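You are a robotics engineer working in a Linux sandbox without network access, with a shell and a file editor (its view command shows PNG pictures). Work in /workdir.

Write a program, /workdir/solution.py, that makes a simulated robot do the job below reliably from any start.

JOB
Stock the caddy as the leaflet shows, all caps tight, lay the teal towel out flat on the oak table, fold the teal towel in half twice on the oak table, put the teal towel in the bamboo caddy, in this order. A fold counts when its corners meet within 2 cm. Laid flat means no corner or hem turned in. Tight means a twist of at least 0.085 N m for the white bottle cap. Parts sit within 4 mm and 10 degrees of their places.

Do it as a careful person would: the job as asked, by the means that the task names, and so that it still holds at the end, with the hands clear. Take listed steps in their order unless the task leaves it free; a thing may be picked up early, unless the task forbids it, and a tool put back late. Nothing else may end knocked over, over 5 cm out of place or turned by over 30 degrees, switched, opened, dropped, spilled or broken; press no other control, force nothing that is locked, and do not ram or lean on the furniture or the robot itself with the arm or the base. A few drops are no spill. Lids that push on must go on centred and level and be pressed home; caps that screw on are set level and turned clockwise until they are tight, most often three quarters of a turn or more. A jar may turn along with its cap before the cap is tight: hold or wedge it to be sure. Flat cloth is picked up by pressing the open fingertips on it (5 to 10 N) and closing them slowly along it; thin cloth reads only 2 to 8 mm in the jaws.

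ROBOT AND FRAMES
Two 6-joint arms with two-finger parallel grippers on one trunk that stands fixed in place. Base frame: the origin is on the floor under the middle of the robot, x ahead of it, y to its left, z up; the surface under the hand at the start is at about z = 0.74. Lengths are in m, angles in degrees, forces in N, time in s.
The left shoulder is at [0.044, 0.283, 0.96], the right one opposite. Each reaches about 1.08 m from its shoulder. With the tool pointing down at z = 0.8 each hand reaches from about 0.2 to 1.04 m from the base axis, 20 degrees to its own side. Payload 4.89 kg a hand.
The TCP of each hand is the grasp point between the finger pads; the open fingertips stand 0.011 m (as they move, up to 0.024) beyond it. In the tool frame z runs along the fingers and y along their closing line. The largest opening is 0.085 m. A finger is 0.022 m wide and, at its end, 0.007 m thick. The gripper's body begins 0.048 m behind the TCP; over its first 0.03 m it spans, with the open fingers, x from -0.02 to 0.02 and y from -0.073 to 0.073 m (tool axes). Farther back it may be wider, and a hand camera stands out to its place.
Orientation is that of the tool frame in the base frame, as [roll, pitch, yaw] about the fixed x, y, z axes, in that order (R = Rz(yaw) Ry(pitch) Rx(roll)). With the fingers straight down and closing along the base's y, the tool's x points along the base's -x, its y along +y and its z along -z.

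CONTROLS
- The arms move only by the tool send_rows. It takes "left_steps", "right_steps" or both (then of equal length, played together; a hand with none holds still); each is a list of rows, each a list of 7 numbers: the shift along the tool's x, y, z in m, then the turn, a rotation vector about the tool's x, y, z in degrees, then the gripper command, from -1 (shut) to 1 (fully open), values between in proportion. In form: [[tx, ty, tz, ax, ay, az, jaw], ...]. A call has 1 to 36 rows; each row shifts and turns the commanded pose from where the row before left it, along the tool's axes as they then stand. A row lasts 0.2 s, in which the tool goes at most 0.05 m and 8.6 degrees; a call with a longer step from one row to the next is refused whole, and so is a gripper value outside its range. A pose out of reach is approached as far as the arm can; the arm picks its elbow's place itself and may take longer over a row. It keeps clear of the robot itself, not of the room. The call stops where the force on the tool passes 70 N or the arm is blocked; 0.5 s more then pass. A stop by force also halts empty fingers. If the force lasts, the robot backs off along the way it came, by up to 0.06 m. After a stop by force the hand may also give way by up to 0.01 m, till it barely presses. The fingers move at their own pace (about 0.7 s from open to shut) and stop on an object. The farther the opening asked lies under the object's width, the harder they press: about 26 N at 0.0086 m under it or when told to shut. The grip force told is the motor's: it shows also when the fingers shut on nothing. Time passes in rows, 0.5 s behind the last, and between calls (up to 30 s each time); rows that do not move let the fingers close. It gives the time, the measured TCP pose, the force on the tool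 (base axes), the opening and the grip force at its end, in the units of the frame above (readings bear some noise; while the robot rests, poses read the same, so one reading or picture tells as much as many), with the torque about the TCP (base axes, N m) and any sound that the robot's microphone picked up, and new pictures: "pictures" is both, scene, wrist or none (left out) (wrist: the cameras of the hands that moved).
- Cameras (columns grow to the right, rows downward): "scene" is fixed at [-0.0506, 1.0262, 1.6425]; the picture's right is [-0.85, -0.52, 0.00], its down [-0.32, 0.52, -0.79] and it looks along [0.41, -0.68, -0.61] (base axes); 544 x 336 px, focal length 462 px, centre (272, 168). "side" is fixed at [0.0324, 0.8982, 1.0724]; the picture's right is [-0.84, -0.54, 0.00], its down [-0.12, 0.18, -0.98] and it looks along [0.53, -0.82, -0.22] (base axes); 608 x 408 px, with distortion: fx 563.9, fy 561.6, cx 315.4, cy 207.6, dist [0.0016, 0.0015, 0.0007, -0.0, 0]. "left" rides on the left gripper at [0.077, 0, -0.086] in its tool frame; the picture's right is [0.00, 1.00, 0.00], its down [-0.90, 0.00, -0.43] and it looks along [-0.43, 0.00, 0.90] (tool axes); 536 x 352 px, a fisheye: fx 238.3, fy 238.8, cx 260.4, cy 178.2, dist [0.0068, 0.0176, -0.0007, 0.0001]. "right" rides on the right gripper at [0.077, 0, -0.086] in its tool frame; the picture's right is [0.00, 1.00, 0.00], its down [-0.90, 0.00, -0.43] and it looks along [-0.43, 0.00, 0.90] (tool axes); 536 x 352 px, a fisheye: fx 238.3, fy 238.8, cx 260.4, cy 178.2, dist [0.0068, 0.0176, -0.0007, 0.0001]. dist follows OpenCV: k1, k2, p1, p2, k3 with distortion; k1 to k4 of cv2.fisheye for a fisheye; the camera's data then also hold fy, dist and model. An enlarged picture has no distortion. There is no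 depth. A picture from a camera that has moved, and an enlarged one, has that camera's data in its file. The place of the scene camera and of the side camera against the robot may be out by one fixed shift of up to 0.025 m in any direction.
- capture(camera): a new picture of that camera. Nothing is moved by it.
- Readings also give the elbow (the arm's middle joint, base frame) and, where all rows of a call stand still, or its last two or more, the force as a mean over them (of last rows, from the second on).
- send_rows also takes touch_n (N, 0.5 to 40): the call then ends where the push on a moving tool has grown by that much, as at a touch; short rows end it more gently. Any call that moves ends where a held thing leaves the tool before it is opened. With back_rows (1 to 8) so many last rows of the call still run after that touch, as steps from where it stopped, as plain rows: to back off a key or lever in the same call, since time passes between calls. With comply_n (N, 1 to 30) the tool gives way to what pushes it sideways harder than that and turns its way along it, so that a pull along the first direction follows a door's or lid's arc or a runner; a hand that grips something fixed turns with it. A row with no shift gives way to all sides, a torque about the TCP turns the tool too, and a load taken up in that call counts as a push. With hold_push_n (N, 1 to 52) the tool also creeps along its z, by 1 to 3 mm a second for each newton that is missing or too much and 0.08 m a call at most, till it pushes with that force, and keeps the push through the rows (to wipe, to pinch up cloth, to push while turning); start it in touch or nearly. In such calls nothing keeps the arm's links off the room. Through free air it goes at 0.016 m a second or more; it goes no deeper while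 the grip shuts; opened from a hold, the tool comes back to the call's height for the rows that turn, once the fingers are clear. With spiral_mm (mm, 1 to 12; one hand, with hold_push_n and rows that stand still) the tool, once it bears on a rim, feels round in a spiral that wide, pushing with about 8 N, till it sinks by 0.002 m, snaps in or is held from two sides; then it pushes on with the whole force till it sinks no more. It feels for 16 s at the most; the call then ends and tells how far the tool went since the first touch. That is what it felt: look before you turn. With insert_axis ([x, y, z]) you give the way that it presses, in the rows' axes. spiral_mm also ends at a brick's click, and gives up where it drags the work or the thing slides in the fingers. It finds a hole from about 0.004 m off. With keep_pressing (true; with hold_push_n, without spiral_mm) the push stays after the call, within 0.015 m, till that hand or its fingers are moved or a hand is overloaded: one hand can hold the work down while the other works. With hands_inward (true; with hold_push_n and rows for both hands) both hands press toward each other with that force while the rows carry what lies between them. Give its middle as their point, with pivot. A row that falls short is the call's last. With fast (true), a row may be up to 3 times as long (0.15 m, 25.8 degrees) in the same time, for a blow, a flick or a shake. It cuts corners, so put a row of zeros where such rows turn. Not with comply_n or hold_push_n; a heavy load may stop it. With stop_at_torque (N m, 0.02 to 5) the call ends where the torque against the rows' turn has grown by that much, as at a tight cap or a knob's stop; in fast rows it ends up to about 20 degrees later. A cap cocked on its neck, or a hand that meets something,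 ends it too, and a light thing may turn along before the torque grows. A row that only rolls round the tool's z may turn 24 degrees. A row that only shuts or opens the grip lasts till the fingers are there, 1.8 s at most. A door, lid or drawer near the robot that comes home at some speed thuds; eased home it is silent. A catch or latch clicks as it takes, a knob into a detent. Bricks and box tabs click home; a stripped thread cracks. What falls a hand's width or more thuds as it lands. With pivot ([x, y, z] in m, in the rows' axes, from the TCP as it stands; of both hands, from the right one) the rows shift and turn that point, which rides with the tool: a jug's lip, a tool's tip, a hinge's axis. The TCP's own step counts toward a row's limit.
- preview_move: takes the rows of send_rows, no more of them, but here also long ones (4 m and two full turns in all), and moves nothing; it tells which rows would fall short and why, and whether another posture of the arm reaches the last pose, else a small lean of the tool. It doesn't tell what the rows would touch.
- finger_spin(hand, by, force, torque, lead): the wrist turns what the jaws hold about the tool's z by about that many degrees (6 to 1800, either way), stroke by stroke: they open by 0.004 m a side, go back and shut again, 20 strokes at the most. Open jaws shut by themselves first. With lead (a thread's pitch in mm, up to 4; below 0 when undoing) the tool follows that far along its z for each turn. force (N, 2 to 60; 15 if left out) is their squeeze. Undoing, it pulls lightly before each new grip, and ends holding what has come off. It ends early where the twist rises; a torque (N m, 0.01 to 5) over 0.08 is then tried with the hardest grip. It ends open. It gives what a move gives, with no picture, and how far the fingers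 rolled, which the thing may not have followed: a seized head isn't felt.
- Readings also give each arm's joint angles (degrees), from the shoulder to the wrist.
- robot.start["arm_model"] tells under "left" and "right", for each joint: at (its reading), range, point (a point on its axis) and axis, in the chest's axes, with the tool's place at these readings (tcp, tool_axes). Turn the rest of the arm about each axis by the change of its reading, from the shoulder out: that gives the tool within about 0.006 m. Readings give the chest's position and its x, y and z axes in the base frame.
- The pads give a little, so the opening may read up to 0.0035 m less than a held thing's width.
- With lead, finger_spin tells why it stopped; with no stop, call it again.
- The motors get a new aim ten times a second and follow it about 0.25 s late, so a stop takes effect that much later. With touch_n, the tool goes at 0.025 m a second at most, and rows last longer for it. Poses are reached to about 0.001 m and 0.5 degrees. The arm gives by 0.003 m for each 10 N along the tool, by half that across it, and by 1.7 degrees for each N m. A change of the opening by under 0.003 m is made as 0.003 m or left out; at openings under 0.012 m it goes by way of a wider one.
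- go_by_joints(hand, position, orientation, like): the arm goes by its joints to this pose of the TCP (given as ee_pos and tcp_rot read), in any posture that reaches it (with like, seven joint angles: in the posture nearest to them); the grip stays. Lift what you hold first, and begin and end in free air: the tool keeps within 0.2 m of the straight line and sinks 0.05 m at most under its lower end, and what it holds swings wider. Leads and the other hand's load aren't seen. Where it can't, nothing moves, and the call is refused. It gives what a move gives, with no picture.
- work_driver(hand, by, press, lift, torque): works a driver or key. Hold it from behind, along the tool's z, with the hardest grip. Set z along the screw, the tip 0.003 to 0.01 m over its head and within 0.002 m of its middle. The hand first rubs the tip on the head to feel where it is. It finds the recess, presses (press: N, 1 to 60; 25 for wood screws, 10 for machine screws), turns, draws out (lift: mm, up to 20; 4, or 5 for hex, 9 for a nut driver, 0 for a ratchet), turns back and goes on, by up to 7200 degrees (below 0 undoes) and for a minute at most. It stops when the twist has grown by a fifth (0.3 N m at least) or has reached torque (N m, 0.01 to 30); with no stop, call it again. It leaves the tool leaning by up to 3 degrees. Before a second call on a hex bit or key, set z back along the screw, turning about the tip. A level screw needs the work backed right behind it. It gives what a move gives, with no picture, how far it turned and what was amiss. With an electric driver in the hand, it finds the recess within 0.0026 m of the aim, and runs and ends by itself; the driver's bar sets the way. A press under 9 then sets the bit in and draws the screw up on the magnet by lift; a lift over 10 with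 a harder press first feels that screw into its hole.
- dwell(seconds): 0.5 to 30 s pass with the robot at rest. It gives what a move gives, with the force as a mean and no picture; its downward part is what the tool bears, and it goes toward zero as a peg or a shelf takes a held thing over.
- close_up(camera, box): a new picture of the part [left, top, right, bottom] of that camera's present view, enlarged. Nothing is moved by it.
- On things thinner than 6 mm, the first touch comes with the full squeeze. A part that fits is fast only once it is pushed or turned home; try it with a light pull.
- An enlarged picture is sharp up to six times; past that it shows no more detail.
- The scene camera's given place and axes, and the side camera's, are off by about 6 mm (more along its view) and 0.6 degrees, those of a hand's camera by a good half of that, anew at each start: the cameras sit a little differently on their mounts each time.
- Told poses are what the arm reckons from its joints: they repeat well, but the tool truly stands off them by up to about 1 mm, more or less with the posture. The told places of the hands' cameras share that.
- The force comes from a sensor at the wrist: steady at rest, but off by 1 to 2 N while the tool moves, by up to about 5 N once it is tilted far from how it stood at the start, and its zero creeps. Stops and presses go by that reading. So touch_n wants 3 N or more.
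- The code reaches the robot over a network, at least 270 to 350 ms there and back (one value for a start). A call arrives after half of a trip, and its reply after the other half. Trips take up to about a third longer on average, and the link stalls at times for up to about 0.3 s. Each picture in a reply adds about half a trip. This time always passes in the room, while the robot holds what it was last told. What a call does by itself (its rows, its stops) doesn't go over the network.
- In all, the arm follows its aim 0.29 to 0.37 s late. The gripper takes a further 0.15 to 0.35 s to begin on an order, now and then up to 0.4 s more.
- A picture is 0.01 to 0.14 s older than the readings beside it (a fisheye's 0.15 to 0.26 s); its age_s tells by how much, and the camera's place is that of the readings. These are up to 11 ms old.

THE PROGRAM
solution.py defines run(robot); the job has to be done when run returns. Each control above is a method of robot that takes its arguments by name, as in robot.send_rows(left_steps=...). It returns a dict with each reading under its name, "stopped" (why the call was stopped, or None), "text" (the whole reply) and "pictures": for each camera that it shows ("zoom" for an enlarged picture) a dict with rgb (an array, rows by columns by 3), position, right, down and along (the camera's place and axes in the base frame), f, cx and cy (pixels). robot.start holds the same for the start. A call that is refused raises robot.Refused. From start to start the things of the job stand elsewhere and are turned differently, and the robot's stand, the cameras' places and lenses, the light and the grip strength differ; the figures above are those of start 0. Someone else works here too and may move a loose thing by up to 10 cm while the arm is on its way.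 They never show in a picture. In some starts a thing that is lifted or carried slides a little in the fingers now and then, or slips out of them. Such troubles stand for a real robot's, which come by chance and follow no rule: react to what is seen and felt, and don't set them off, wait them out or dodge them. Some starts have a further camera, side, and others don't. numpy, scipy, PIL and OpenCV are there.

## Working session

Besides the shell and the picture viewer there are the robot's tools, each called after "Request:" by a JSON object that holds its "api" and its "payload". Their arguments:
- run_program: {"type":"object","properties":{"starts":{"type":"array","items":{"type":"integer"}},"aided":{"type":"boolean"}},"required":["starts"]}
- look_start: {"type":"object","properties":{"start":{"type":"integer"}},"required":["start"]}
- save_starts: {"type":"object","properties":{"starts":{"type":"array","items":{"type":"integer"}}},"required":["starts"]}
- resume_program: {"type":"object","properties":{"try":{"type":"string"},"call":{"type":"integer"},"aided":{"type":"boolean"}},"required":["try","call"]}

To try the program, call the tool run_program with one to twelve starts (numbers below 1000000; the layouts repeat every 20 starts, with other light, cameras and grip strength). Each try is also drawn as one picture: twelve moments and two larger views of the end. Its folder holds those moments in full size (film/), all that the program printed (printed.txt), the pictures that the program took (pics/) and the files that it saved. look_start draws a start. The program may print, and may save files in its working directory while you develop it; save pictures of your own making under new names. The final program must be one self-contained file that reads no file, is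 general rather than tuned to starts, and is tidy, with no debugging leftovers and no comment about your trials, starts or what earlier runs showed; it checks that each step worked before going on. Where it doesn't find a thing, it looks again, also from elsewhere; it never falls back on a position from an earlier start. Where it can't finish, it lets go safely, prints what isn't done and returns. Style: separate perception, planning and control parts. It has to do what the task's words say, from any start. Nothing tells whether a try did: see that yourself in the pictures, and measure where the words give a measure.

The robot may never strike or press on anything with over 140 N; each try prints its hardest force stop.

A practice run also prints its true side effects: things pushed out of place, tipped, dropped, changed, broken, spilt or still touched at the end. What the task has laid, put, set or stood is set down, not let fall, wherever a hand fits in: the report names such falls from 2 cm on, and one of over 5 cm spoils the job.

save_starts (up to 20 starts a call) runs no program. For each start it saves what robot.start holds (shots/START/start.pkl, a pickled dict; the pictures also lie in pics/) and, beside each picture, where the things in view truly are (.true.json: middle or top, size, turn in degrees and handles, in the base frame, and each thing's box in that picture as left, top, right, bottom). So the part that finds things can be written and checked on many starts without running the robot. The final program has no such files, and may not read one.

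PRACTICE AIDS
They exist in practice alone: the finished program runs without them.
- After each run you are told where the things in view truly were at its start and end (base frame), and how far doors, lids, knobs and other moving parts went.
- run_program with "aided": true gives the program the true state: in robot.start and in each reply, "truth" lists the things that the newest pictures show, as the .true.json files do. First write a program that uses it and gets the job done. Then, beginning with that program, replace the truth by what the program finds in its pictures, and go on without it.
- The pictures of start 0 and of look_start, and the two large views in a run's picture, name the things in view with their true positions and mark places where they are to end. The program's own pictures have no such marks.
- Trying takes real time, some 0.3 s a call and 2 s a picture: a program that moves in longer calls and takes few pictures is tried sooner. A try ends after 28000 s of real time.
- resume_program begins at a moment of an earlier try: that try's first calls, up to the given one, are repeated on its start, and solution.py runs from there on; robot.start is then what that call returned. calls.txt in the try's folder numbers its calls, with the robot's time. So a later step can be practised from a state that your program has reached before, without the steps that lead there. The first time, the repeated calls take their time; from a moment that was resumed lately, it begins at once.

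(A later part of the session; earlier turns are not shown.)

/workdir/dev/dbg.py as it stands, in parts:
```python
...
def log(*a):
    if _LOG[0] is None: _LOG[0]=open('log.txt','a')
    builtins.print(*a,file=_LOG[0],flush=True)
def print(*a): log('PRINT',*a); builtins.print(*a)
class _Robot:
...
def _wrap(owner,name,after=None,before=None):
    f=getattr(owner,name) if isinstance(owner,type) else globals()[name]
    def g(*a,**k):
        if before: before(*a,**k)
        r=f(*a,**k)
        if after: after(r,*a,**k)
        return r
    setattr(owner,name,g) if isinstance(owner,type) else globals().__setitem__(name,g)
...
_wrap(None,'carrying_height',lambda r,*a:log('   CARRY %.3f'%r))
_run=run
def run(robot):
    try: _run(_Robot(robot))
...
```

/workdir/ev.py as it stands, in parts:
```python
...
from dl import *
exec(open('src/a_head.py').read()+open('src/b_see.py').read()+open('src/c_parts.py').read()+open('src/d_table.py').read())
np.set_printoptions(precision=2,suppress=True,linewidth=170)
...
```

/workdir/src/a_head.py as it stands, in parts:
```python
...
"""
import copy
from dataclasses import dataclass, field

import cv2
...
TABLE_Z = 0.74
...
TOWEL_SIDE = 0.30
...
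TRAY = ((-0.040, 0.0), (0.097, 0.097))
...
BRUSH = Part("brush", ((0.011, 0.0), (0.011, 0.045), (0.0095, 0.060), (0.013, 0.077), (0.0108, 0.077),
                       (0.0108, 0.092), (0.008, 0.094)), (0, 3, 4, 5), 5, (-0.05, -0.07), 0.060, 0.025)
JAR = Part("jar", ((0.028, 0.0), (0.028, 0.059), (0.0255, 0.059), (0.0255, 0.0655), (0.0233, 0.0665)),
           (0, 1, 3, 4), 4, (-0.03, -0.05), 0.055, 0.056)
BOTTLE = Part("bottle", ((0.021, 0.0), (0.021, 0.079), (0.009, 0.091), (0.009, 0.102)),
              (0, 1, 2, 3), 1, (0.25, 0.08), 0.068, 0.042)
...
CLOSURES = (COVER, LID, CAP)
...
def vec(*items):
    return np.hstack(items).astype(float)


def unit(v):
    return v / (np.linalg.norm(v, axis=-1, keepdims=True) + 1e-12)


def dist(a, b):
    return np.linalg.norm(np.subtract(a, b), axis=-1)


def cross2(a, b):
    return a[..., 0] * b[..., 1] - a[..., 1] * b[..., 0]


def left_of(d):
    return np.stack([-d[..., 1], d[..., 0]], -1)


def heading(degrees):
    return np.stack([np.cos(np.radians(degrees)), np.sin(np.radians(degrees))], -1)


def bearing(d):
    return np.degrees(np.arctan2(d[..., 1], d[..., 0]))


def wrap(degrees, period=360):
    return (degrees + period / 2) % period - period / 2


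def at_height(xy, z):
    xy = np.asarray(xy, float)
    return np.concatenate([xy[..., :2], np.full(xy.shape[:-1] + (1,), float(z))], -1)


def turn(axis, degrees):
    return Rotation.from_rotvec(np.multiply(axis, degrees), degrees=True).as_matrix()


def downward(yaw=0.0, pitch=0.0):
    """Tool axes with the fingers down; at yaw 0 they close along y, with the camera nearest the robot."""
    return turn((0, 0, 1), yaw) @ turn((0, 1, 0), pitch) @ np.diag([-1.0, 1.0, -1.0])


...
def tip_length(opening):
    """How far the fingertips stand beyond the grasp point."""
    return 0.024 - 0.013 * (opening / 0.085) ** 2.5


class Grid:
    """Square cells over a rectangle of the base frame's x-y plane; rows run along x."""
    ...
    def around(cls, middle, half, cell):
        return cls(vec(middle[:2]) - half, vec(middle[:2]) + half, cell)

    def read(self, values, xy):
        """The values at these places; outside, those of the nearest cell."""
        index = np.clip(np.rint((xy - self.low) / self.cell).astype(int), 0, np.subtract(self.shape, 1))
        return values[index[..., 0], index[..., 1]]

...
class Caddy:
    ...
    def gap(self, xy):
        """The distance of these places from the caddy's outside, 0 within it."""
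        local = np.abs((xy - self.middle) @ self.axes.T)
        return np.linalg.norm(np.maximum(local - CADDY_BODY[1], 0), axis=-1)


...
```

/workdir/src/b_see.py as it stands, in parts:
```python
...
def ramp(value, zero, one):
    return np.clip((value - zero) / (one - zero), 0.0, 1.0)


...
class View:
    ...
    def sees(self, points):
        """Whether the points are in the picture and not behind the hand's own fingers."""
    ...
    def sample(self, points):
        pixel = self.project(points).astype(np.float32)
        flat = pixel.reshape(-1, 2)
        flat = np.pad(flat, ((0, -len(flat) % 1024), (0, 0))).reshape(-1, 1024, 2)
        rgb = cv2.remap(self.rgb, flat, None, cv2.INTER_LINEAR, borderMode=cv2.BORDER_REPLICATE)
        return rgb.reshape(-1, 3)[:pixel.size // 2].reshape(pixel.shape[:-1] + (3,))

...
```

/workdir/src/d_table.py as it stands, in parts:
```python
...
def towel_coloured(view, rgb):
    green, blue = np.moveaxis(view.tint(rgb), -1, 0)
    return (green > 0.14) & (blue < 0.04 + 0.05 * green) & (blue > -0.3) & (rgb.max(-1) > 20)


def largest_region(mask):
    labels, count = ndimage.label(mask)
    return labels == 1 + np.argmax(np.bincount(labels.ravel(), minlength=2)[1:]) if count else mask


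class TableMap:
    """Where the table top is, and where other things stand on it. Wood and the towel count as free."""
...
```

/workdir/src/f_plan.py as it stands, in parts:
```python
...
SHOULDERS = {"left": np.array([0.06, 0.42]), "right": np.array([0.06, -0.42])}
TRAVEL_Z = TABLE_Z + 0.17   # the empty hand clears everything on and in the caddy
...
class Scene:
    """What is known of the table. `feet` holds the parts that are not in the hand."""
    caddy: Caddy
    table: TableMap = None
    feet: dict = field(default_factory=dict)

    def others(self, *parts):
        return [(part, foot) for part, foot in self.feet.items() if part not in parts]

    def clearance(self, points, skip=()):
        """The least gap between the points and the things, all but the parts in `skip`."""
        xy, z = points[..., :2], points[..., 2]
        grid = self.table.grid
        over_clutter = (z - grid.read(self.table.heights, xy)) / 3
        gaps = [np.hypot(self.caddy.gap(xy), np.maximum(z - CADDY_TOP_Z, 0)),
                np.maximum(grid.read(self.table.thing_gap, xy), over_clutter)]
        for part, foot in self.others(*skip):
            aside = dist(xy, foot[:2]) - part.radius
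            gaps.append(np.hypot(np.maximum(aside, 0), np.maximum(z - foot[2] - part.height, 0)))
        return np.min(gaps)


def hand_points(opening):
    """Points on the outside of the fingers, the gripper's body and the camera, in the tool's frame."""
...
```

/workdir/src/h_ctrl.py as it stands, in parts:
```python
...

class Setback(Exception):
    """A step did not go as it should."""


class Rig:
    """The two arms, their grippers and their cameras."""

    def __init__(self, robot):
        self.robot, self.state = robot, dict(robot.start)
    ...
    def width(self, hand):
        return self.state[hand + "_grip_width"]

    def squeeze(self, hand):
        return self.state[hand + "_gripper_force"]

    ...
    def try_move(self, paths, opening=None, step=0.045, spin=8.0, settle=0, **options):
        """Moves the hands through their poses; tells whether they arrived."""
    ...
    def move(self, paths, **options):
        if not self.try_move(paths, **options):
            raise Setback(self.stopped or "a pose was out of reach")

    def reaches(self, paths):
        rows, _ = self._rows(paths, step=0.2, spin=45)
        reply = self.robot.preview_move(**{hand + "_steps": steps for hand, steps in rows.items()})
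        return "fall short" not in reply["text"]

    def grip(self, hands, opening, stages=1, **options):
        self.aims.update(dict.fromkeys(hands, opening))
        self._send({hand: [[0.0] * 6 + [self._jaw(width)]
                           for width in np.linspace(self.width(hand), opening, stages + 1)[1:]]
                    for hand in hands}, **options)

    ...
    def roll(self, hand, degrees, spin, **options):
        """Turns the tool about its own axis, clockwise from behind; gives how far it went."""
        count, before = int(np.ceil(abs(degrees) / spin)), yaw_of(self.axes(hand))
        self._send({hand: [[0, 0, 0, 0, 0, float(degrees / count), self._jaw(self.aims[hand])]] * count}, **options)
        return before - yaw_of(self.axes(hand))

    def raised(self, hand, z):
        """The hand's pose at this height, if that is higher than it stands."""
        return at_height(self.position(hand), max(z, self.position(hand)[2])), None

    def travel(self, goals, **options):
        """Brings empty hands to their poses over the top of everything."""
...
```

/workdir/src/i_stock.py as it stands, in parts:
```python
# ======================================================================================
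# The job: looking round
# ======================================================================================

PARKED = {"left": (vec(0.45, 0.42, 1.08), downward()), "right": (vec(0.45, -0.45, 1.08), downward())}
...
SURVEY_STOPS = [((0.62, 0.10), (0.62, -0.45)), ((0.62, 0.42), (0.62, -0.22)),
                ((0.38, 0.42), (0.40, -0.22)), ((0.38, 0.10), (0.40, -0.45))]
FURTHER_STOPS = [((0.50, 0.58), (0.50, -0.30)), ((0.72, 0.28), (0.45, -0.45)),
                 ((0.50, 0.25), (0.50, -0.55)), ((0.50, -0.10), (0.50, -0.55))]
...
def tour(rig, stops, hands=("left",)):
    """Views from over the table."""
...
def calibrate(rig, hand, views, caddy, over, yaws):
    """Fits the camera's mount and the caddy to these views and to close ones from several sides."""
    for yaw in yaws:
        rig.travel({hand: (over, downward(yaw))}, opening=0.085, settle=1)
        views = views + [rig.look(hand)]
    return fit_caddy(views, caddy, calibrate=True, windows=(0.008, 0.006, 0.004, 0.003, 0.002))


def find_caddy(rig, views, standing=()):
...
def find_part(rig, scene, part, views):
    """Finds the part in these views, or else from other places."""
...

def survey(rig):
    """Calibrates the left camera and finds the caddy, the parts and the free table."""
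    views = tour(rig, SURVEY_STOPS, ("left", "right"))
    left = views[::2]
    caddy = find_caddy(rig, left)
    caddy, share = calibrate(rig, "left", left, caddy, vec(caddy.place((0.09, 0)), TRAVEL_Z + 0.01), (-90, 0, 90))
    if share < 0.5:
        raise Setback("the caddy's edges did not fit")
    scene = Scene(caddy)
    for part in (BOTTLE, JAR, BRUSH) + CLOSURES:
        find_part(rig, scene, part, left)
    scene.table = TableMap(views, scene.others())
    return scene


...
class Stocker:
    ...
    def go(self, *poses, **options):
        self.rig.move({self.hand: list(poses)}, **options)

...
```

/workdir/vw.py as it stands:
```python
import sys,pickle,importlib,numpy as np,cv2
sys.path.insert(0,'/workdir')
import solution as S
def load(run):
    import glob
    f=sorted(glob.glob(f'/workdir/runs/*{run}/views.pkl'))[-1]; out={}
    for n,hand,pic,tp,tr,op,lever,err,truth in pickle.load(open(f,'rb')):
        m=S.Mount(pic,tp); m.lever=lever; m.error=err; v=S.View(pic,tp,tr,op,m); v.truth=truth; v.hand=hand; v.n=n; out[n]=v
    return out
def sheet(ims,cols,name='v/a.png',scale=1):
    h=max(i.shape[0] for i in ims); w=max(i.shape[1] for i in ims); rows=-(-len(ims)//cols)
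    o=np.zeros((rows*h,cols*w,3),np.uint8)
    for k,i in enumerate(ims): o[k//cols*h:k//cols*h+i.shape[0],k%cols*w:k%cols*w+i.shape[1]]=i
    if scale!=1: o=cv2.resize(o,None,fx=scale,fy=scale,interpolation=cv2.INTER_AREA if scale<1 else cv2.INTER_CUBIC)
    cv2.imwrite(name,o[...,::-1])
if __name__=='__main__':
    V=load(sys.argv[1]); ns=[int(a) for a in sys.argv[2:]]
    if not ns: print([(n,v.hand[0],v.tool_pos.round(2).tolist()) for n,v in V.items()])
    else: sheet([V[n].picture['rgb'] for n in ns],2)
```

```bash
cd /workdir; cat > src/e_towel.py <<'EOF'
# ======================================================================================
# Perception: the towel
# ======================================================================================

@dataclass
class Corner:
    """A bend of the towel's outline, where two lines along it meet."""
    index: int
    point: np.ndarray
    doubt: float   # 0 for a sharp right angle between straight hems; about 1 and more for a mere bulge


def fitted_line(points):
    middle = points.mean(0)
    direction = np.linalg.svd(points - middle, full_matrices=False)[2][0]
    return middle, direction * np.sign(direction @ (points[-1] - points[0]))


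def crossing(line, other):
    return line[0] + line[1] * cross2(other[0] - line[0], other[1]) / (cross2(line[1], other[1]) + 1e-9)


class Outline:
    """The towel's outline from above, anticlockwise; `whole` tells whether all of it was in view."""
    spacing = 0.002

    def __init__(self, view, middle, half, z):
        grid = Grid.around(middle, half, 0.001)
        cells = at_height(grid.xy, z)
        seen = view.sees(cells)
        mask = largest_region(ndimage.binary_opening(seen & towel_coloured(view, view.sample(cells)), iterations=2))
        if mask.sum() < 500:
            raise Setback("the towel is not in view")
        self.whole = not np.any(mask & ~ndimage.binary_erosion(seen, iterations=4))
        contours, _ = cv2.findContours(mask.T.astype(np.uint8), cv2.RETR_EXTERNAL, cv2.CHAIN_APPROX_NONE)
        loop = ndimage.gaussian_filter1d(grid.low + contours[0][::-1, 0] * grid.cell, 1.5, axis=0, mode="wrap")
        along = vec(0, np.cumsum(dist(loop[1:], loop[:-1])))
        steps = np.arange(0, along[-1], self.spacing)
        self.points = np.stack([np.interp(steps, along, axis) for axis in loop.T], -1)
        self.middle = grid.xy[mask].mean(0)
        self.area = cross2(self.points, np.roll(self.points, -1, 0)).sum() / 2
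        self.corners = self._corners()

    def stretch(self, index, start, end):
        """The points between these distances along the outline from a given one, in that order."""
        count = int(abs(end - start) / self.spacing) + 1
        return self.points[np.rint(index + np.linspace(start, end, count) / self.spacing).astype(int) % len(self.points)]

    def turning(self, near, far):
        """At each point, the angle by which the outline turns between stretches before and behind it."""
        near, far = round(near / self.spacing), round(far / self.spacing)
        before = np.roll(self.points, near, 0) - np.roll(self.points, far, 0)
        behind = np.roll(self.points, -far, 0) - np.roll(self.points, -near, 0)
        return wrap(bearing(behind) - bearing(before))

    def _corners(self):
        bend, close, wide = self.turning(0, 0.024), self.turning(0.004, 0.016), self.turning(0.006, 0.036)
        corners = []
        for index in np.flatnonzero((bend > 35) & (bend >= ndimage.maximum_filter1d(bend, 21, mode="wrap"))):
            point = crossing(*(fitted_line(self.stretch(index, 0.006 * way, 0.030 * way)) for way in (-1, 1)))
            blunt = dist(point, self.points[index])
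            doubt = (abs(close[index] - 88) + abs(wide[index] - 90)) / 60 + ramp(blunt, 0.004, 0.012) / 2
            corners.append(Corner(index, point if blunt < 0.006 else self.points[index], doubt))
        return corners

    def flat_corners(self):
        """The four corners if the towel lies flat, with nothing turned in; else None."""
        corners = sorted(sorted(self.corners, key=lambda c: c.doubt)[:4], key=lambda c: c.index)
        points = np.array([corner.point for corner in corners])
        if len(corners) < 4 or max(corner.doubt for corner in corners) > 0.5 or self.area < 0.94 * TOWEL_SIDE ** 2:
            return None
        return points if dist(points, np.roll(points, 1, 0)).min() > 0.95 * TOWEL_SIDE else None

    def box(self, toward):
        """The corners of a folded towel, where lines along its four sides meet, anticlockwise.

        The side from the first to the second corner faces most nearly the given way.
        """
        angle = cv2.minAreaRect(self.points.astype(np.float32) * 1000)[2]
        lines = []
        for normal in heading(bearing(toward) + wrap(angle - bearing(toward), 90) + np.arange(-90, 270, 90)):
            out, along = self.points @ normal, self.points @ left_of(normal)
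            share = (along - along.min()) / np.ptp(along)
            lines.append(fitted_line(self.points[(out > out.mean()) & (np.abs(share - 0.5) < 0.35)]))
        return np.array([crossing(lines[k], lines[(k + 1) % 4]) for k in range(4)])


def rough_towel_place(views):
    """Where most of the towel's colour shows on the table."""
    grid = Grid((0.15, -0.85), (1.0, 0.7), 0.005)
    cells = at_height(grid.xy, TABLE_Z + 0.01)
    votes = sum(view.sees(cells) * (towel_coloured(view, view.sample(cells)) - 0.5) for view in views)
    region = largest_region(ndimage.binary_opening(votes > 0, iterations=2))
    return grid.xy[region].mean(0) if region.sum() * grid.cell ** 2 > 0.006 else None
EOF
cat > src/g_towel.py <<'EOF'
# ======================================================================================
# Planning: the towel
# ======================================================================================

SIDES = {"left": 1, "right": -1}
HEM_INSET, SIDE_INSET = 0.020, 0.022   # of a pinch from a corner's two hems
HEM_SPAN = TOWEL_SIDE - 2 * SIDE_INSET
PINCH_OPENING = 0.04

# Ways of the fingertips that hold a hem: (distance along the way, height over the table). The sheet is
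# tilted before it is lowered, so that its free hem trails behind instead of tucking under.
TRAIL = [(-0.05, 0.285), (-0.02, 0.268), (0.03, 0.258), (0.08, 0.235)]   # from where the free hem comes to lie
LAY_OUT = TRAIL + [(0.14, 0.185), (0.21, 0.11), (0.26, 0.05), (0.285, 0.014)]
LAY_HALF = TRAIL + [(0.12, 0.17), (0.12, 0.125)]


@dataclass
class Pinch:
    point: np.ndarray
    yaw: float


@dataclass
class Hem:
    """A stretch of the outline between two corners that looks like one of the towel's hems."""
    points: tuple    # where to pinch it: at its start and at its end, going anticlockwise
    normals: tuple   # outward, at those places
    doubt: float

    @property
    def outward(self):
        return left_of(unit(self.points[0] - self.points[1]))


def fingertips_at(xy, height, axes):
    """The tool's pose whose shut fingertips stand at this place and height over the table."""
    return vec(xy, TABLE_Z + height) - tip_length(0) * axes[:, 2], axes


def leaned(direction, degrees):
    """The turn that tips the top of the tool toward this direction."""
    return turn(vec(left_of(direction), 0), degrees)


def reach_margin(hand, position, axes):
    """About how far the arm is from being stretched out in this pose."""
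    wrist = position - 0.242 * axes[:, 2]
    outward = np.sqrt(max(dist(wrist[:2], SHOULDERS[hand]) ** 2 - 0.134 ** 2, 0)) - 0.1
    return 0.817 - np.hypot(outward, wrist[2] - 0.96)


def work_spot(scene):
    """The middle of the flat towel: clear of everything, and as near the robot and its middle as may be."""
    table, grid = scene.table, scene.table.grid
    side = round(TOWEL_SIDE / grid.cell) + 1
    things = ndimage.minimum_filter(np.minimum(table.thing_gap, scene.caddy.gap(grid.xy)), side)
    edge = ndimage.minimum_filter(table.edge_gap, side)
    x, y = np.moveaxis(grid.xy, -1, 0)
    merit = np.minimum(things, 0.09) + 2 * np.minimum(edge, 0.03) - 0.4 * np.abs(x - 0.50) - 0.2 * np.abs(y + 0.1)
    merit[(y > 0) | (x < 0.49)] = -np.inf
    return grid.xy.reshape(-1, 2)[merit.argmax()]


def corner_pinch(outline, corner, way):
    """Where to pinch a corner across the hem that leaves it this way round, and that hem's outward normal."""
    along = fitted_line(outline.stretch(corner.index, 0.006 * way, 0.05 * way))[1]
    outward = -way * left_of(along)
    return corner.point + SIDE_INSET * along - HEM_INSET * outward, outward


def find_hems(outline):
    bend, hems = np.abs(outline.turning(0, 0.02)), []
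    for start, end in itertools.permutations(outline.corners, 2):
        steps = (end.index - start.index) % len(bend)
        length = steps * outline.spacing
        if dist(start.point, end.point) > 0.14 and length < 0.45:
            kink = max(0, bend[(start.index + np.arange(12, steps - 11)) % len(bend)].max() - 20) / 60
            better, worse = sorted((start.doubt, end.doubt))
            doubt = (max(0, 0.275 - length) / 0.1 + max(0, length - 0.31) / 0.05 + kink
                     + min(better, 1.2) + 0.7 * min(worse, 1.2))
            hems.append(Hem(*zip(corner_pinch(outline, start, 1), corner_pinch(outline, end, -1)), doubt))
    return hems


def can_pinch(scene, hand, pinch, opening=PINCH_OPENING):
    position, axes = fingertips_at(pinch.point, 0.0, downward(pinch.yaw))
    return (reach_margin(hand, position + vec(0, 0, 0.1), axes) > 0.01
            and scene.table.grid.read(scene.table.edge_gap, pinch.point) > 0
            and scene.clearance(position + hand_points(opening) @ axes.T) > 0.008)


def hem_pinches(hem, way):
    """Both hands' pinches for laying the towel with this hem ahead (way 1) or nearest (way -1).

    The hands are turned so that their cameras face away from one another.
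    """
    swing = wrap(bearing(vec(way, 0)) - bearing(hem.outward))
    pinches = {}
    for hand, side in SIDES.items():
        end = int(side * way > 0)
        yaw = -90 * side - swing + np.clip(wrap(bearing(hem.normals[end]) - bearing(hem.outward)), -45, 45)
        pinches[hand] = Pinch(hem.points[end], np.clip(yaw, -160, 155))
    return pinches, swing


def spreading_options(scene, outline, tried):
    """Hems that both hands can take, as (cost, pinches, way); places pinched in vain cost more."""
    options = []
    for hem, way in itertools.product(find_hems(outline), (-1, 1)):
        pinches, swing = hem_pinches(hem, way)
        if abs(swing) < 105 and all(can_pinch(scene, hand, pinch) for hand, pinch in pinches.items()):
            repeats = sum(dist(point, place) < 0.04 for point in hem.points for place in tried)
            options.append((hem.doubt + 0.4 * abs(swing) / 90 + 0.3 * repeats, pinches, way))
    return sorted(options, key=lambda option: option[0])


def pulling_options(scene, outline, direction, tried):
    """Corners by which the right hand can pull the towel this way, the foremost first."""
    options = []
    for corner, way in itertools.product(outline.corners, (-1, 1)):
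        point, outward = corner_pinch(outline, corner, way)
        pinch = Pinch(point, wrap(bearing(outward) - 90 - 45, 180) + 45)
        if can_pinch(scene, "right", pinch):
            repeats = sum(dist(point, place) < 0.02 for place in tried)
            lead = (corner.point - outline.middle) @ direction
            options.append((min(corner.doubt, 1.2) - 12 * lead + 0.3 * abs(outward @ direction) + 0.7 * repeats, pinch))
    return [pinch for _, pinch in sorted(options, key=lambda option: option[0])]


def hem_poses(middle, height, span, yaw=0.0):
    """Both hands' poses that hold a hem level about this middle; they lean outward where they must to reach."""
    for lean in range(0, 41, 5):
        poses = {hand: fingertips_at(middle + side * span / 2 * heading(yaw + 90), height,
                                     leaned(vec(-1, 0), lean) @ downward(yaw - 90 * side))
                 for hand, side in SIDES.items()}
        if all(reach_margin(hand, *pose) > 0.03 for hand, pose in poses.items()):
            break
    return poses


def hem_path(origin, way, stations, span):
    poses = [hem_poses(origin + vec(way * along, 0), height, span) for along, height in stations]
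    return {hand: [pose[hand] for pose in poses] for hand in SIDES}
EOF
cat > src/j_towel.py <<'EOF'
# ======================================================================================
# The job: the towel
# ======================================================================================

class TowelHandler:

    def __init__(self, rig, scene):
        self.rig, self.scene = rig, scene
        self.spot = work_spot(scene)
        self.place = scene.towel
        self.tried = []

    # ---- looking, pinching and letting go

    def look(self, height=0.38, thickness=0.005):
        """The towel's whole outline, seen from right above by the right hand's camera."""
        rig = self.rig
        for attempt in range(4):
            over = vec(np.clip(self.place - vec(0.03, 0), (0.36, -0.6), (0.75, 0.15)), TABLE_Z + height)
            aside = vec(0.45, max(over[1] + 0.42, 0.1), 1.08)
            rig.travel({"right": (over, downward()), "left": (aside, downward(-45))}, opening=0.085, settle=1)
            try:
                outline = Outline(rig.look("right"), over, 0.36, TABLE_Z + thickness)
            except Setback:
                self.place = find_towel(rig)
                continue
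            self.place = outline.middle
            if outline.whole and dist(self.place, over[:2]) < 0.09 or attempt == 3:
                return outline
            height = 0.38
        raise Setback("the towel was not found")

    def approach(self, pinches, opening):
        """The hands' ways to just over their pinches."""
        rig = self.rig
        rig.aims.update(dict.fromkeys(pinches, opening))
        return {hand: [rig.raised(hand, TRAVEL_Z),
                       (vec(pinch.point, TRAVEL_Z + 0.02), downward(pinch.yaw)),
                       (vec(pinch.point, TABLE_Z + 0.07), None)] for hand, pinch in pinches.items()}

    def pinch(self, pinches, opening=PINCH_OPENING, push=6):
        """Presses the open fingertips on the cloth and closes them along it."""
        rig = self.rig
        rig.move(self.approach(pinches, opening))
        for hand, pinch in pinches.items():
            rig.try_move({hand: [(vec(pinch.point, TABLE_Z + 0.012), None)]}, touch_n=4)
        rig.grip(pinches, 0.0, hold_push_n=push)
        for hand in pinches:
            if self.holds(hand) and rig.squeeze(hand) < 15:
                rig.grip([hand], 0.02)
                rig.grip([hand], 0.0)
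        self.check_grip(pinches)

    def holds(self, hand):
        return self.rig.width(hand) > 0.0015

    def check_grip(self, hands):
        if not all(map(self.holds, hands)):
            raise Setback("the towel is not in the fingers")

    def let_go(self, hands, opening=0.03):
        rig = self.rig
        rig.grip(hands, opening)
        rig.move({hand: [(rig.position(hand) - 0.07 * rig.axes(hand)[:, 2], None)] for hand in hands})

    def recover(self):
        """Lowers what the hands still hold onto the work spot, and lets go."""
        rig = self.rig
        holding = [hand for hand in SIDES if rig.aims[hand] == 0 and self.holds(hand)]
        empty = [hand for hand in SIDES if hand not in holding]
        if empty:
            rig.move({hand: [rig.raised(hand, TRAVEL_Z)] for hand in empty})
        if holding and min(rig.position(hand)[2] for hand in holding) > TABLE_Z + 0.06:
            if empty:
                rig.travel({hand: PARKED[hand] for hand in empty})
            now = np.mean([rig.position(hand) for hand in holding], axis=0)
            end = self.spot + vec(-0.12, 0)
            rig.move({hand: [(rig.position(hand) + vec(goal - now[:2], z - now[2]), None)
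                             for goal, z in ((self.spot + vec(0.1, 0), now[2]), (end, TABLE_Z + 0.045))]
                      for hand in holding}, step=0.025)
            self.place = self.spot
        if holding:
            self.let_go(holding)

    # ---- laying it out flat

    def pull(self, outline, direction):
        """Pulls the towel over the work spot by its foremost corner."""
        for pinch in pulling_options(self.scene, outline, direction, self.tried):
            if self.rig.reaches(self.approach({"right": pinch}, PINCH_OPENING)):
                break
        else:
            raise Setback("no corner of the towel can be pinched")
        self.tried.append(pinch.point)
        self.rig.travel({"left": PARKED["left"]})
        self.pinch({"right": pinch})
        goal, axes = self.spot + 0.13 * direction, downward(pinch.yaw)
        self.rig.move({"right": [fingertips_at(pinch.point, 0.03, axes), fingertips_at(goal, 0.03, axes),
                                 fingertips_at(goal + 0.01 * direction, 0.012, axes)]}, step=0.025)
        self.let_go(["right"])
        self.place, self.tried = self.spot, []

    def hang(self, pinches):
        """Lifts the towel by two corners and draws the hem between them straight; gives the hands' span."""
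        rig = self.rig
        self.pinch(pinches)
        left, right = (pinches[hand].point for hand in SIDES)
        span = min(dist(left, right), HEM_SPAN)
        high = hem_poses(self.spot, 0.33, span)
        turned = hem_poses((left + right + 2 * self.spot) / 4, 0.2, span, yaw=wrap(bearing(left - right) - 90) / 2)
        rig.move({hand: [(rig.position(hand) + vec(0, 0, 0.05), None), turned[hand], high[hand]] for hand in SIDES},
                 step=0.03)
        self.check_grip(SIDES)
        if span < HEM_SPAN - 0.005:
            wide = hem_poses(self.spot, 0.33, HEM_SPAN)
            taut = not rig.try_move({hand: [wide[hand]] for hand in SIDES}, touch_n=3)
            span = dist(rig.position("left"), rig.position("right")) - 0.01 * taut
        return span

    def spread(self, pinches, way):
        """Lifts the towel by a hem and lays it down, with that hem leading."""
        self.tried += [pinch.point for pinch in pinches.values()]
        span = self.hang(pinches)
        free_hem = self.spot - vec(way * (TOWEL_SIDE / 2 + 0.008), 0)
        self.rig.move(hem_path(free_hem, way, [(TRAIL[0][0], 0.31)] + LAY_OUT, span), step=0.022)
        self.check_grip(SIDES)
        self.let_go(SIDES)
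        self.place, self.tried = self.spot, [self.rig.position(hand)[:2] for hand in SIDES]

    def flattening_step(self, outline):
        shift = self.spot - outline.middle
        options = (option for option in spreading_options(self.scene, outline, self.tried)
                   if self.rig.reaches(self.approach(option[1], PINCH_OPENING)))
        cost, pinches, way = next(options, (np.inf, None, None))
        if cost < (1.0 if np.linalg.norm(shift) > 0.08 else 2.5):
            self.spread(pinches, way)
        else:
            self.pull(outline, unit(shift))

    def flatten(self):
        """Lays the towel out flat; gives its corners."""
        for _ in range(12):
            outline = self.look()
            corners = outline.flat_corners()
            if corners is not None:
                return corners
            try:
                self.flattening_step(outline)
            except Setback as setback:
                print("setback:", setback)
                self.recover()
        raise Setback("the towel did not come to lie flat")
EOF
python3 - <<'EOF'
p='src/a_head.py'; s=open(p).read()
s=s.replace("import copy\n","import copy\nimport itertools\n")
s=s.replace('''

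# ======================================================================================
# Geometry''','''

class Setback(Exception):
    """A step did not go as it should."""


# ======================================================================================
# Geometry''')
open(p,'w').write(s)
p='src/h_ctrl.py'; s=open(p).read()
s=s.replace('''class Setback(Exception):
    """A step did not go as it should."""


''','')
open(p,'w').write(s)
p='src/f_plan.py'; s=open(p).read()
s=s.replace('''    table: TableMap = None
''','''    table: TableMap = None
    towel: np.ndarray = None
''')
open(p,'w').write(s)
p='src/i_stock.py'; s=open(p).read()
a=s.index('def survey(rig)'); b=s.index('# =====',a)
s=s[:a]+'''def find_towel(rig, views=()):
    for stops in (None, SURVEY_STOPS, FURTHER_STOPS):
        views = tour(rig, stops, ("left", "right")) if stops else views
        place = rough_towel_place(views) if views else None
        if place is not None:
            return place
    raise Setback("the towel was not found")


def survey(rig):
    """Calibrates the hands' cameras on the caddy, and finds the parts, the towel and the free table."""
    views = tour(rig, SURVEY_STOPS, ("left", "right"))
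    left, right = views[::2], views[1::2]
    caddy = find_caddy(rig, left)
    rig.travel({"left": PARKED["left"]})
    over_tray = caddy.place(TRAY[0]) + 0.06 * unit(SHOULDERS["right"] - caddy.middle)
    _, right_share = calibrate(rig, "right", right, caddy, vec(over_tray, TRAVEL_Z + 0.03), (0, 90))
    rig.travel({"right": PARKED["right"]})
    caddy, share = calibrate(rig, "left", left, caddy, vec(caddy.place((0.09, 0)), TRAVEL_Z + 0.01), (-90, 0, 90))
    if min(share, right_share) < 0.45:
        raise Setback("the caddy's edges did not fit")
    scene = Scene(caddy, towel=find_towel(rig, right))
    for part in (BOTTLE, JAR, BRUSH) + CLOSURES:
        find_part(rig, scene, part, left)
    scene.table = TableMap(views, scene.others())
    return scene


'''+s[b:]
open(p,'w').write(s)

s=open('dev/dbg.py').read()
s=s.replace("_run=run\n",'''def _tc():
    t=_TRUTH.get('teal towel'); return (np.array(t['own_corners']),t['lies_open']) if t else (np.zeros((4,3)),0)
_PIC=[]
def _outl(r,o,view,middle,half,z):
    c,lo=_tc(); g=Grid.around(middle,min(half,0.27),0.0015); im=np.ascontiguousarray(view.sample(at_height(g.xy,z))[::-1,::-1].clip(0,255).astype(np.uint8))
    h=min(half,0.27); px=lambda p:(int(round((middle[1]+h-p[1])/0.0015)),int(round((middle[0]+h-p[0])/0.0015)))
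    for p in c: cv2.circle(im,px(p),2,(255,255,0),-1)
    for k in o.corners: cv2.putText(im,'%.1f'%k.doubt,px(k.point),0,0.4,(0,0,0),1)
    cv2.putText(im,'%.2f/%.2f'%(o.area/0.09,lo),(4,14),0,0.5,(255,255,255),1)
    _PIC.append((im,px)); cv2.imwrite('o%02d.png'%len(_PIC),im[...,::-1])
    log('   OUTLINE',len(_PIC),'area %.3f'%(o.area/0.09),'open',lo,'whole',o.whole,'flat',o.flat_corners() is not None,c.tolist())
_wrap(Outline,'__init__',_outl)
def _pin(s,pinches,*a,**k):
    if not _PIC: return
    im,px=_PIC[-1]
    for h,p in pinches.items():
        d=0.02*heading(p.yaw+90); cv2.line(im,px(p.point-d),px(p.point+d),(255,0,0) if h=='right' else (0,0,255),2)
    cv2.imwrite('o%02d.png'%len(_PIC),im[...,::-1])
_wrap(TowelHandler,'pinch',before=_pin)
for _n in('pull','spread','recover','fold_first','fold_second','stow'):
    if hasattr(TowelHandler,_n): _wrap(TowelHandler,_n,before=lambda s,*a,_n=_n:log('==',_n,a[-1] if _n in('pull','spread') else ''))
_wrap(None,'work_spot',lambda r,*a:log('   SPOT',r))
_wrap(None,'spreading_options',lambda r,*a:log('   OPTS',[('%.2f'%c,w) for c,p,w in r[:4]]))
_run=run
''')
open('dev/dbg.py','w').write(s)
EOF
cat > dev/run_flat.py <<'EOF'
def run(robot):
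    rig = Rig(robot)
    scene = survey(rig)
    TowelHandler(rig, scene).flatten()
EOF
./mk.sh run_flat.py dbg.py; python3 - <<'EOF'
from vw import *
for s in (40,41,30,34,37,44):
    V=load(f'start{s}'); vs=list(V.values())[:8]; right=[v for v in vs if v.hand=='right']
    T={t['name']+('_t' if 'top' in t else ''):t for v in vs for t in v.truth}
    c=T['bamboo caddy']; sc=S.Scene(S.Caddy(np.array(c['centre'][:2]),c['yaw']+90)); 
    N={S.BRUSH:'face brush',S.JAR:'cotton pad jar',S.BOTTLE:'micellar water bottle',S.COVER:'brush cover',S.LID:'bamboo jar lid',S.CAP:'white bottle cap'}
    sc.table=S.TableMap(vs,[(p,np.array(T[n]['centre'])) for p,n in N.items()])
    p=S.rough_towel_place(right); v=min(right,key=lambda v:S.dist(v.position[:2],p)); o=S.Outline(v,p,0.3,0.745)
    print(s,T['oak table_t']['top'],S.work_spot(sc).round(3),p.round(3),'%.2f'%(o.area/0.09),o.whole,[('%.2f'%c,w) for c,_,w in S.spreading_options(sc,o,[])[:3]],S.pulling_options(sc,o,S.unit(S.work_spot(sc)-p),[])[:1])
EOF
```

```text
40 [0.588, 0.03, 0.74] [ 0.495 -0.155] [ 0.482 -0.358] 0.35 False [('1.82', 1), ('1.90', 1), ('2.35', 1)] [Pinch(point=array([ 0.4415, -0.2497]), yaw=np.float64(103.19014948350679))]
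41 [0.588, -0.02, 0.74] [ 0.495 -0.235] [ 0.569 -0.424] 0.38 True [('1.15', -1), ('2.54', 1)] [Pinch(point=array([ 0.5315, -0.3075]), yaw=np.float64(96.86969746373029))]
30 [0.738, -0.02, 0.74] [ 0.62  -0.215] [ 0.659 -0.486] 0.37 True [] [Pinch(point=array([ 0.6971, -0.4067]), yaw=np.float64(59.87299339332887))]
34 [0.538, -0.02, 0.74] [ 0.5   -0.355] [ 0.446 -0.391] 0.23 False [('2.46', 1), ('3.70', 1), ('3.83', 1)] [Pinch(point=array([ 0.5306, -0.3759]), yaw=np.float64(89.02521158309614))]
37 [0.538, -0.02, 0.74] [ 0.5   -0.345] [ 0.446 -0.465] 0.24 False [('3.71', 1), ('3.99', 1), ('4.85', -1)] [Pinch(point=array([ 0.467 , -0.3906]), yaw=np.float64(33.80529112490734))]
44 [0.638, -0.02, 0.74] [ 0.525 -0.34 ] [ 0.555 -0.425] 0.40 True [('4.05', 1), ('4.49', 1)] [Pinch(point=array([ 0.4895, -0.3334]), yaw=np.float64(114.30038631565787))]
```

```bash
cd /workdir && ls && wc -l src/*.py dev/*.py && cat mk.sh && cat src/a_head.py
```

```text
build.sh
dev
dl.py
e1.py
e10.py
e11.py
e2.py
e3.py
e4.py
e5.py
e6.py
e7.py
e8.py
e9.py
ev.py
lg.sh
lib.py
log.txt
mk.sh
mont.py
mounts.pkl
o01.png
o02.png
o03.png
o04.png
o05.png
o06.png
om.py
pics
runs
rv.sh
shots
solution.py
src
start0
t1.py
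tr.py
tr2.py
v
vw.py
   200 src/a_head.py
   210 src/b_see.py
   148 src/c_parts.py
    43 src/d_table.py
    94 src/e_towel.py
   107 src/f_plan.py
   143 src/g_towel.py
   135 src/h_ctrl.py
   409 src/i_stock.py
   152 src/j_towel.py
    96 dev/base.py
    91 dev/dbg.py
    13 dev/exp.py
    34 dev/exp015.py
    14 dev/exp022.py
     4 dev/run_flat.py
     5 dev/run_stock.py
   178 dev/tw.py
  2076 total
#!/bin/bash
# src/*.py + given dev files -> solution.py
cd /workdir; for f in src/*.py "${@/#/dev/}"; do cat $f; echo; echo; done | python3 -c "
import sys,re; print(re.sub(r'\n{4,}','\n\n\n',sys.stdin.read()).rstrip())" > solution.py; python3 -c "import solution"
"""Stock the caddy, then flatten the teal towel, fold it twice and lay it in the caddy's tray.

The file has five parts: what is known about the things, perception, planning, control, and the
job's steps, which tie the others together. Lengths are in m, angles in degrees, forces in N.
"""
import copy
import itertools
from dataclasses import dataclass, field

import cv2
import numpy as np
from scipy import ndimage
from scipy.spatial.transform import Rotation

# ======================================================================================
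# The things of the job
# ======================================================================================

TABLE_Z = 0.74
CADDY_TOP_Z = TABLE_Z + 0.032
CADDY_FLOOR_Z = TABLE_Z + 0.010
TOWEL_SIDE = 0.30

# Rectangles (middle, half sizes) in the caddy's frame, whose x runs from the tray to the pockets.
CADDY_BODY = ((0.0, 0.0), (0.145, 0.105))
TRAY = ((-0.040, 0.0), (0.097, 0.097))
POCKETS = {
    "brush": ((0.105, -0.070), (0.0132, 0.0132)),
    "jar": ((0.105, 0.0), (0.0302, 0.0302)),
    "bottle": ((0.105, 0.066), (0.0232, 0.0232)),
}


@dataclass(frozen=True)
class Part:
    """A solid of revolution that stands on its foot."""
    name: str
    profile: tuple       # (radius, height) from the foot to the top
    rims: tuple          # which points of the profile are sharp rims
    face: int            # which of them bounds the face that shows from above
    tint: tuple          # that face's log(G/R) and log(B/G)
    grip_height: float   # of the grasp point over the foot
    grip_width: float

    @property
    def tinted(self):
        """Whether its flanks stand out from wood by their colour."""
        return self.name in ("brush", "bottle", "cover")

    @property
    def height(self):
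        return self.profile[-1][1]

    @property
    def radius(self):
        return max(radius for radius, _ in self.profile)


BRUSH = Part("brush", ((0.011, 0.0), (0.011, 0.045), (0.0095, 0.060), (0.013, 0.077), (0.0108, 0.077),
                       (0.0108, 0.092), (0.008, 0.094)), (0, 3, 4, 5), 5, (-0.05, -0.07), 0.060, 0.025)
JAR = Part("jar", ((0.028, 0.0), (0.028, 0.059), (0.0255, 0.059), (0.0255, 0.0655), (0.0233, 0.0665)),
           (0, 1, 3, 4), 4, (-0.03, -0.05), 0.055, 0.056)
BOTTLE = Part("bottle", ((0.021, 0.0), (0.021, 0.079), (0.009, 0.091), (0.009, 0.102)),
              (0, 1, 2, 3), 1, (0.25, 0.08), 0.068, 0.042)
COVER = Part("cover", ((0.014, 0.0), (0.0138, 0.025), (0.011, 0.027)), (0, 1), 1, (-0.48, 0.13), 0.030, 0.028)
LID = Part("lid", ((0.029, 0.0), (0.0288, 0.014)), (0, 1), 1, (-0.21, -0.35), 0.0225, 0.058)
CAP = Part("cap", ((0.0125, 0.0), (0.0125, 0.018)), (0, 1), 1, (-0.03, -0.04), 0.0265, 0.025)

BODIES = (BRUSH, JAR, BOTTLE)
CLOSURES = (COVER, LID, CAP)
# The body that each closure goes on, and the height of its foot over that body's when it is home.
SEATS = {COVER: (BRUSH, 0.075), LID: (JAR, 0.058), CAP: (BOTTLE, 0.090)}
CAP_TWIST = 0.14      # N m at the wrist: a margin over the 0.085 that counts as tight


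class Setback(Exception):
    """A step did not go as it should."""


# ======================================================================================
# Geometry
# ======================================================================================

def vec(*items):
    return np.hstack(items).astype(float)


def unit(v):
    return v / (np.linalg.norm(v, axis=-1, keepdims=True) + 1e-12)


def dist(a, b):
    return np.linalg.norm(np.subtract(a, b), axis=-1)


def cross2(a, b):
    return a[..., 0] * b[..., 1] - a[..., 1] * b[..., 0]


def left_of(d):
    return np.stack([-d[..., 1], d[..., 0]], -1)


def heading(degrees):
    return np.stack([np.cos(np.radians(degrees)), np.sin(np.radians(degrees))], -1)


def bearing(d):
    return np.degrees(np.arctan2(d[..., 1], d[..., 0]))


def wrap(degrees, period=360):
    return (degrees + period / 2) % period - period / 2


def at_height(xy, z):
    xy = np.asarray(xy, float)
    return np.concatenate([xy[..., :2], np.full(xy.shape[:-1] + (1,), float(z))], -1)


def turn(axis, degrees):
    return Rotation.from_rotvec(np.multiply(axis, degrees), degrees=True).as_matrix()


def downward(yaw=0.0, pitch=0.0):
    """Tool axes with the fingers down; at yaw 0 they close along y, with the camera nearest the robot."""
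    return turn((0, 0, 1), yaw) @ turn((0, 1, 0), pitch) @ np.diag([-1.0, 1.0, -1.0])


def yaw_of(axes):
    return wrap(bearing(axes[:2, 1]) - 90)


def tip_length(opening):
    """How far the fingertips stand beyond the grasp point."""
    return 0.024 - 0.013 * (opening / 0.085) ** 2.5


class Grid:
    """Square cells over a rectangle of the base frame's x-y plane; rows run along x."""

    def __init__(self, low, high, cell):
        self.low, self.cell = vec(low), cell
        axes = [np.arange(a, b + cell / 2, cell) for a, b in zip(low, high)]
        self.xy = np.stack(np.meshgrid(*axes, indexing="ij"), -1)
        self.shape = self.xy.shape[:2]

    @classmethod
    def around(cls, middle, half, cell):
        return cls(vec(middle[:2]) - half, vec(middle[:2]) + half, cell)

    def read(self, values, xy):
        """The values at these places; outside, those of the nearest cell."""
        index = np.clip(np.rint((xy - self.low) / self.cell).astype(int), 0, np.subtract(self.shape, 1))
        return values[index[..., 0], index[..., 1]]

    def offsets(self, radius):
        """The offsets of a square kernel's cells from its middle."""
        steps = np.arange(-int(radius / self.cell) - 1, int(radius / self.cell) + 2) * self.cell
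        return np.stack(np.meshgrid(steps, steps, indexing="ij"), -1)

    def ring_mean(self, values, inner, outer):
        r = np.linalg.norm(self.offsets(outer), axis=-1)
        kernel = ((r >= inner) & (r <= outer)).astype(np.float32)
        return cv2.filter2D(values.astype(np.float32), -1, kernel / kernel.sum())


@dataclass
class Caddy:
    middle: np.ndarray
    yaw: float

    @property
    def axes(self):
        return np.array([heading(self.yaw), heading(self.yaw + 90)])

    def place(self, local):
        return self.middle + np.asarray(local) @ self.axes

    def pocket(self, part):
        return self.place(POCKETS[part.name][0])

    def gap(self, xy):
        """The distance of these places from the caddy's outside, 0 within it."""
        local = np.abs((xy - self.middle) @ self.axes.T)
        return np.linalg.norm(np.maximum(local - CADDY_BODY[1], 0), axis=-1)


@dataclass
class Hold:
    """How a part sits in the hand: its foot in the tool's frame, and the tool's pitch that sets it upright."""
    part: Part
    foot: np.ndarray
    pitch: float

    def pose_for(self, foot, yaw):
        axes = downward(yaw, self.pitch)
        return foot - axes @ self.foot, axes
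```

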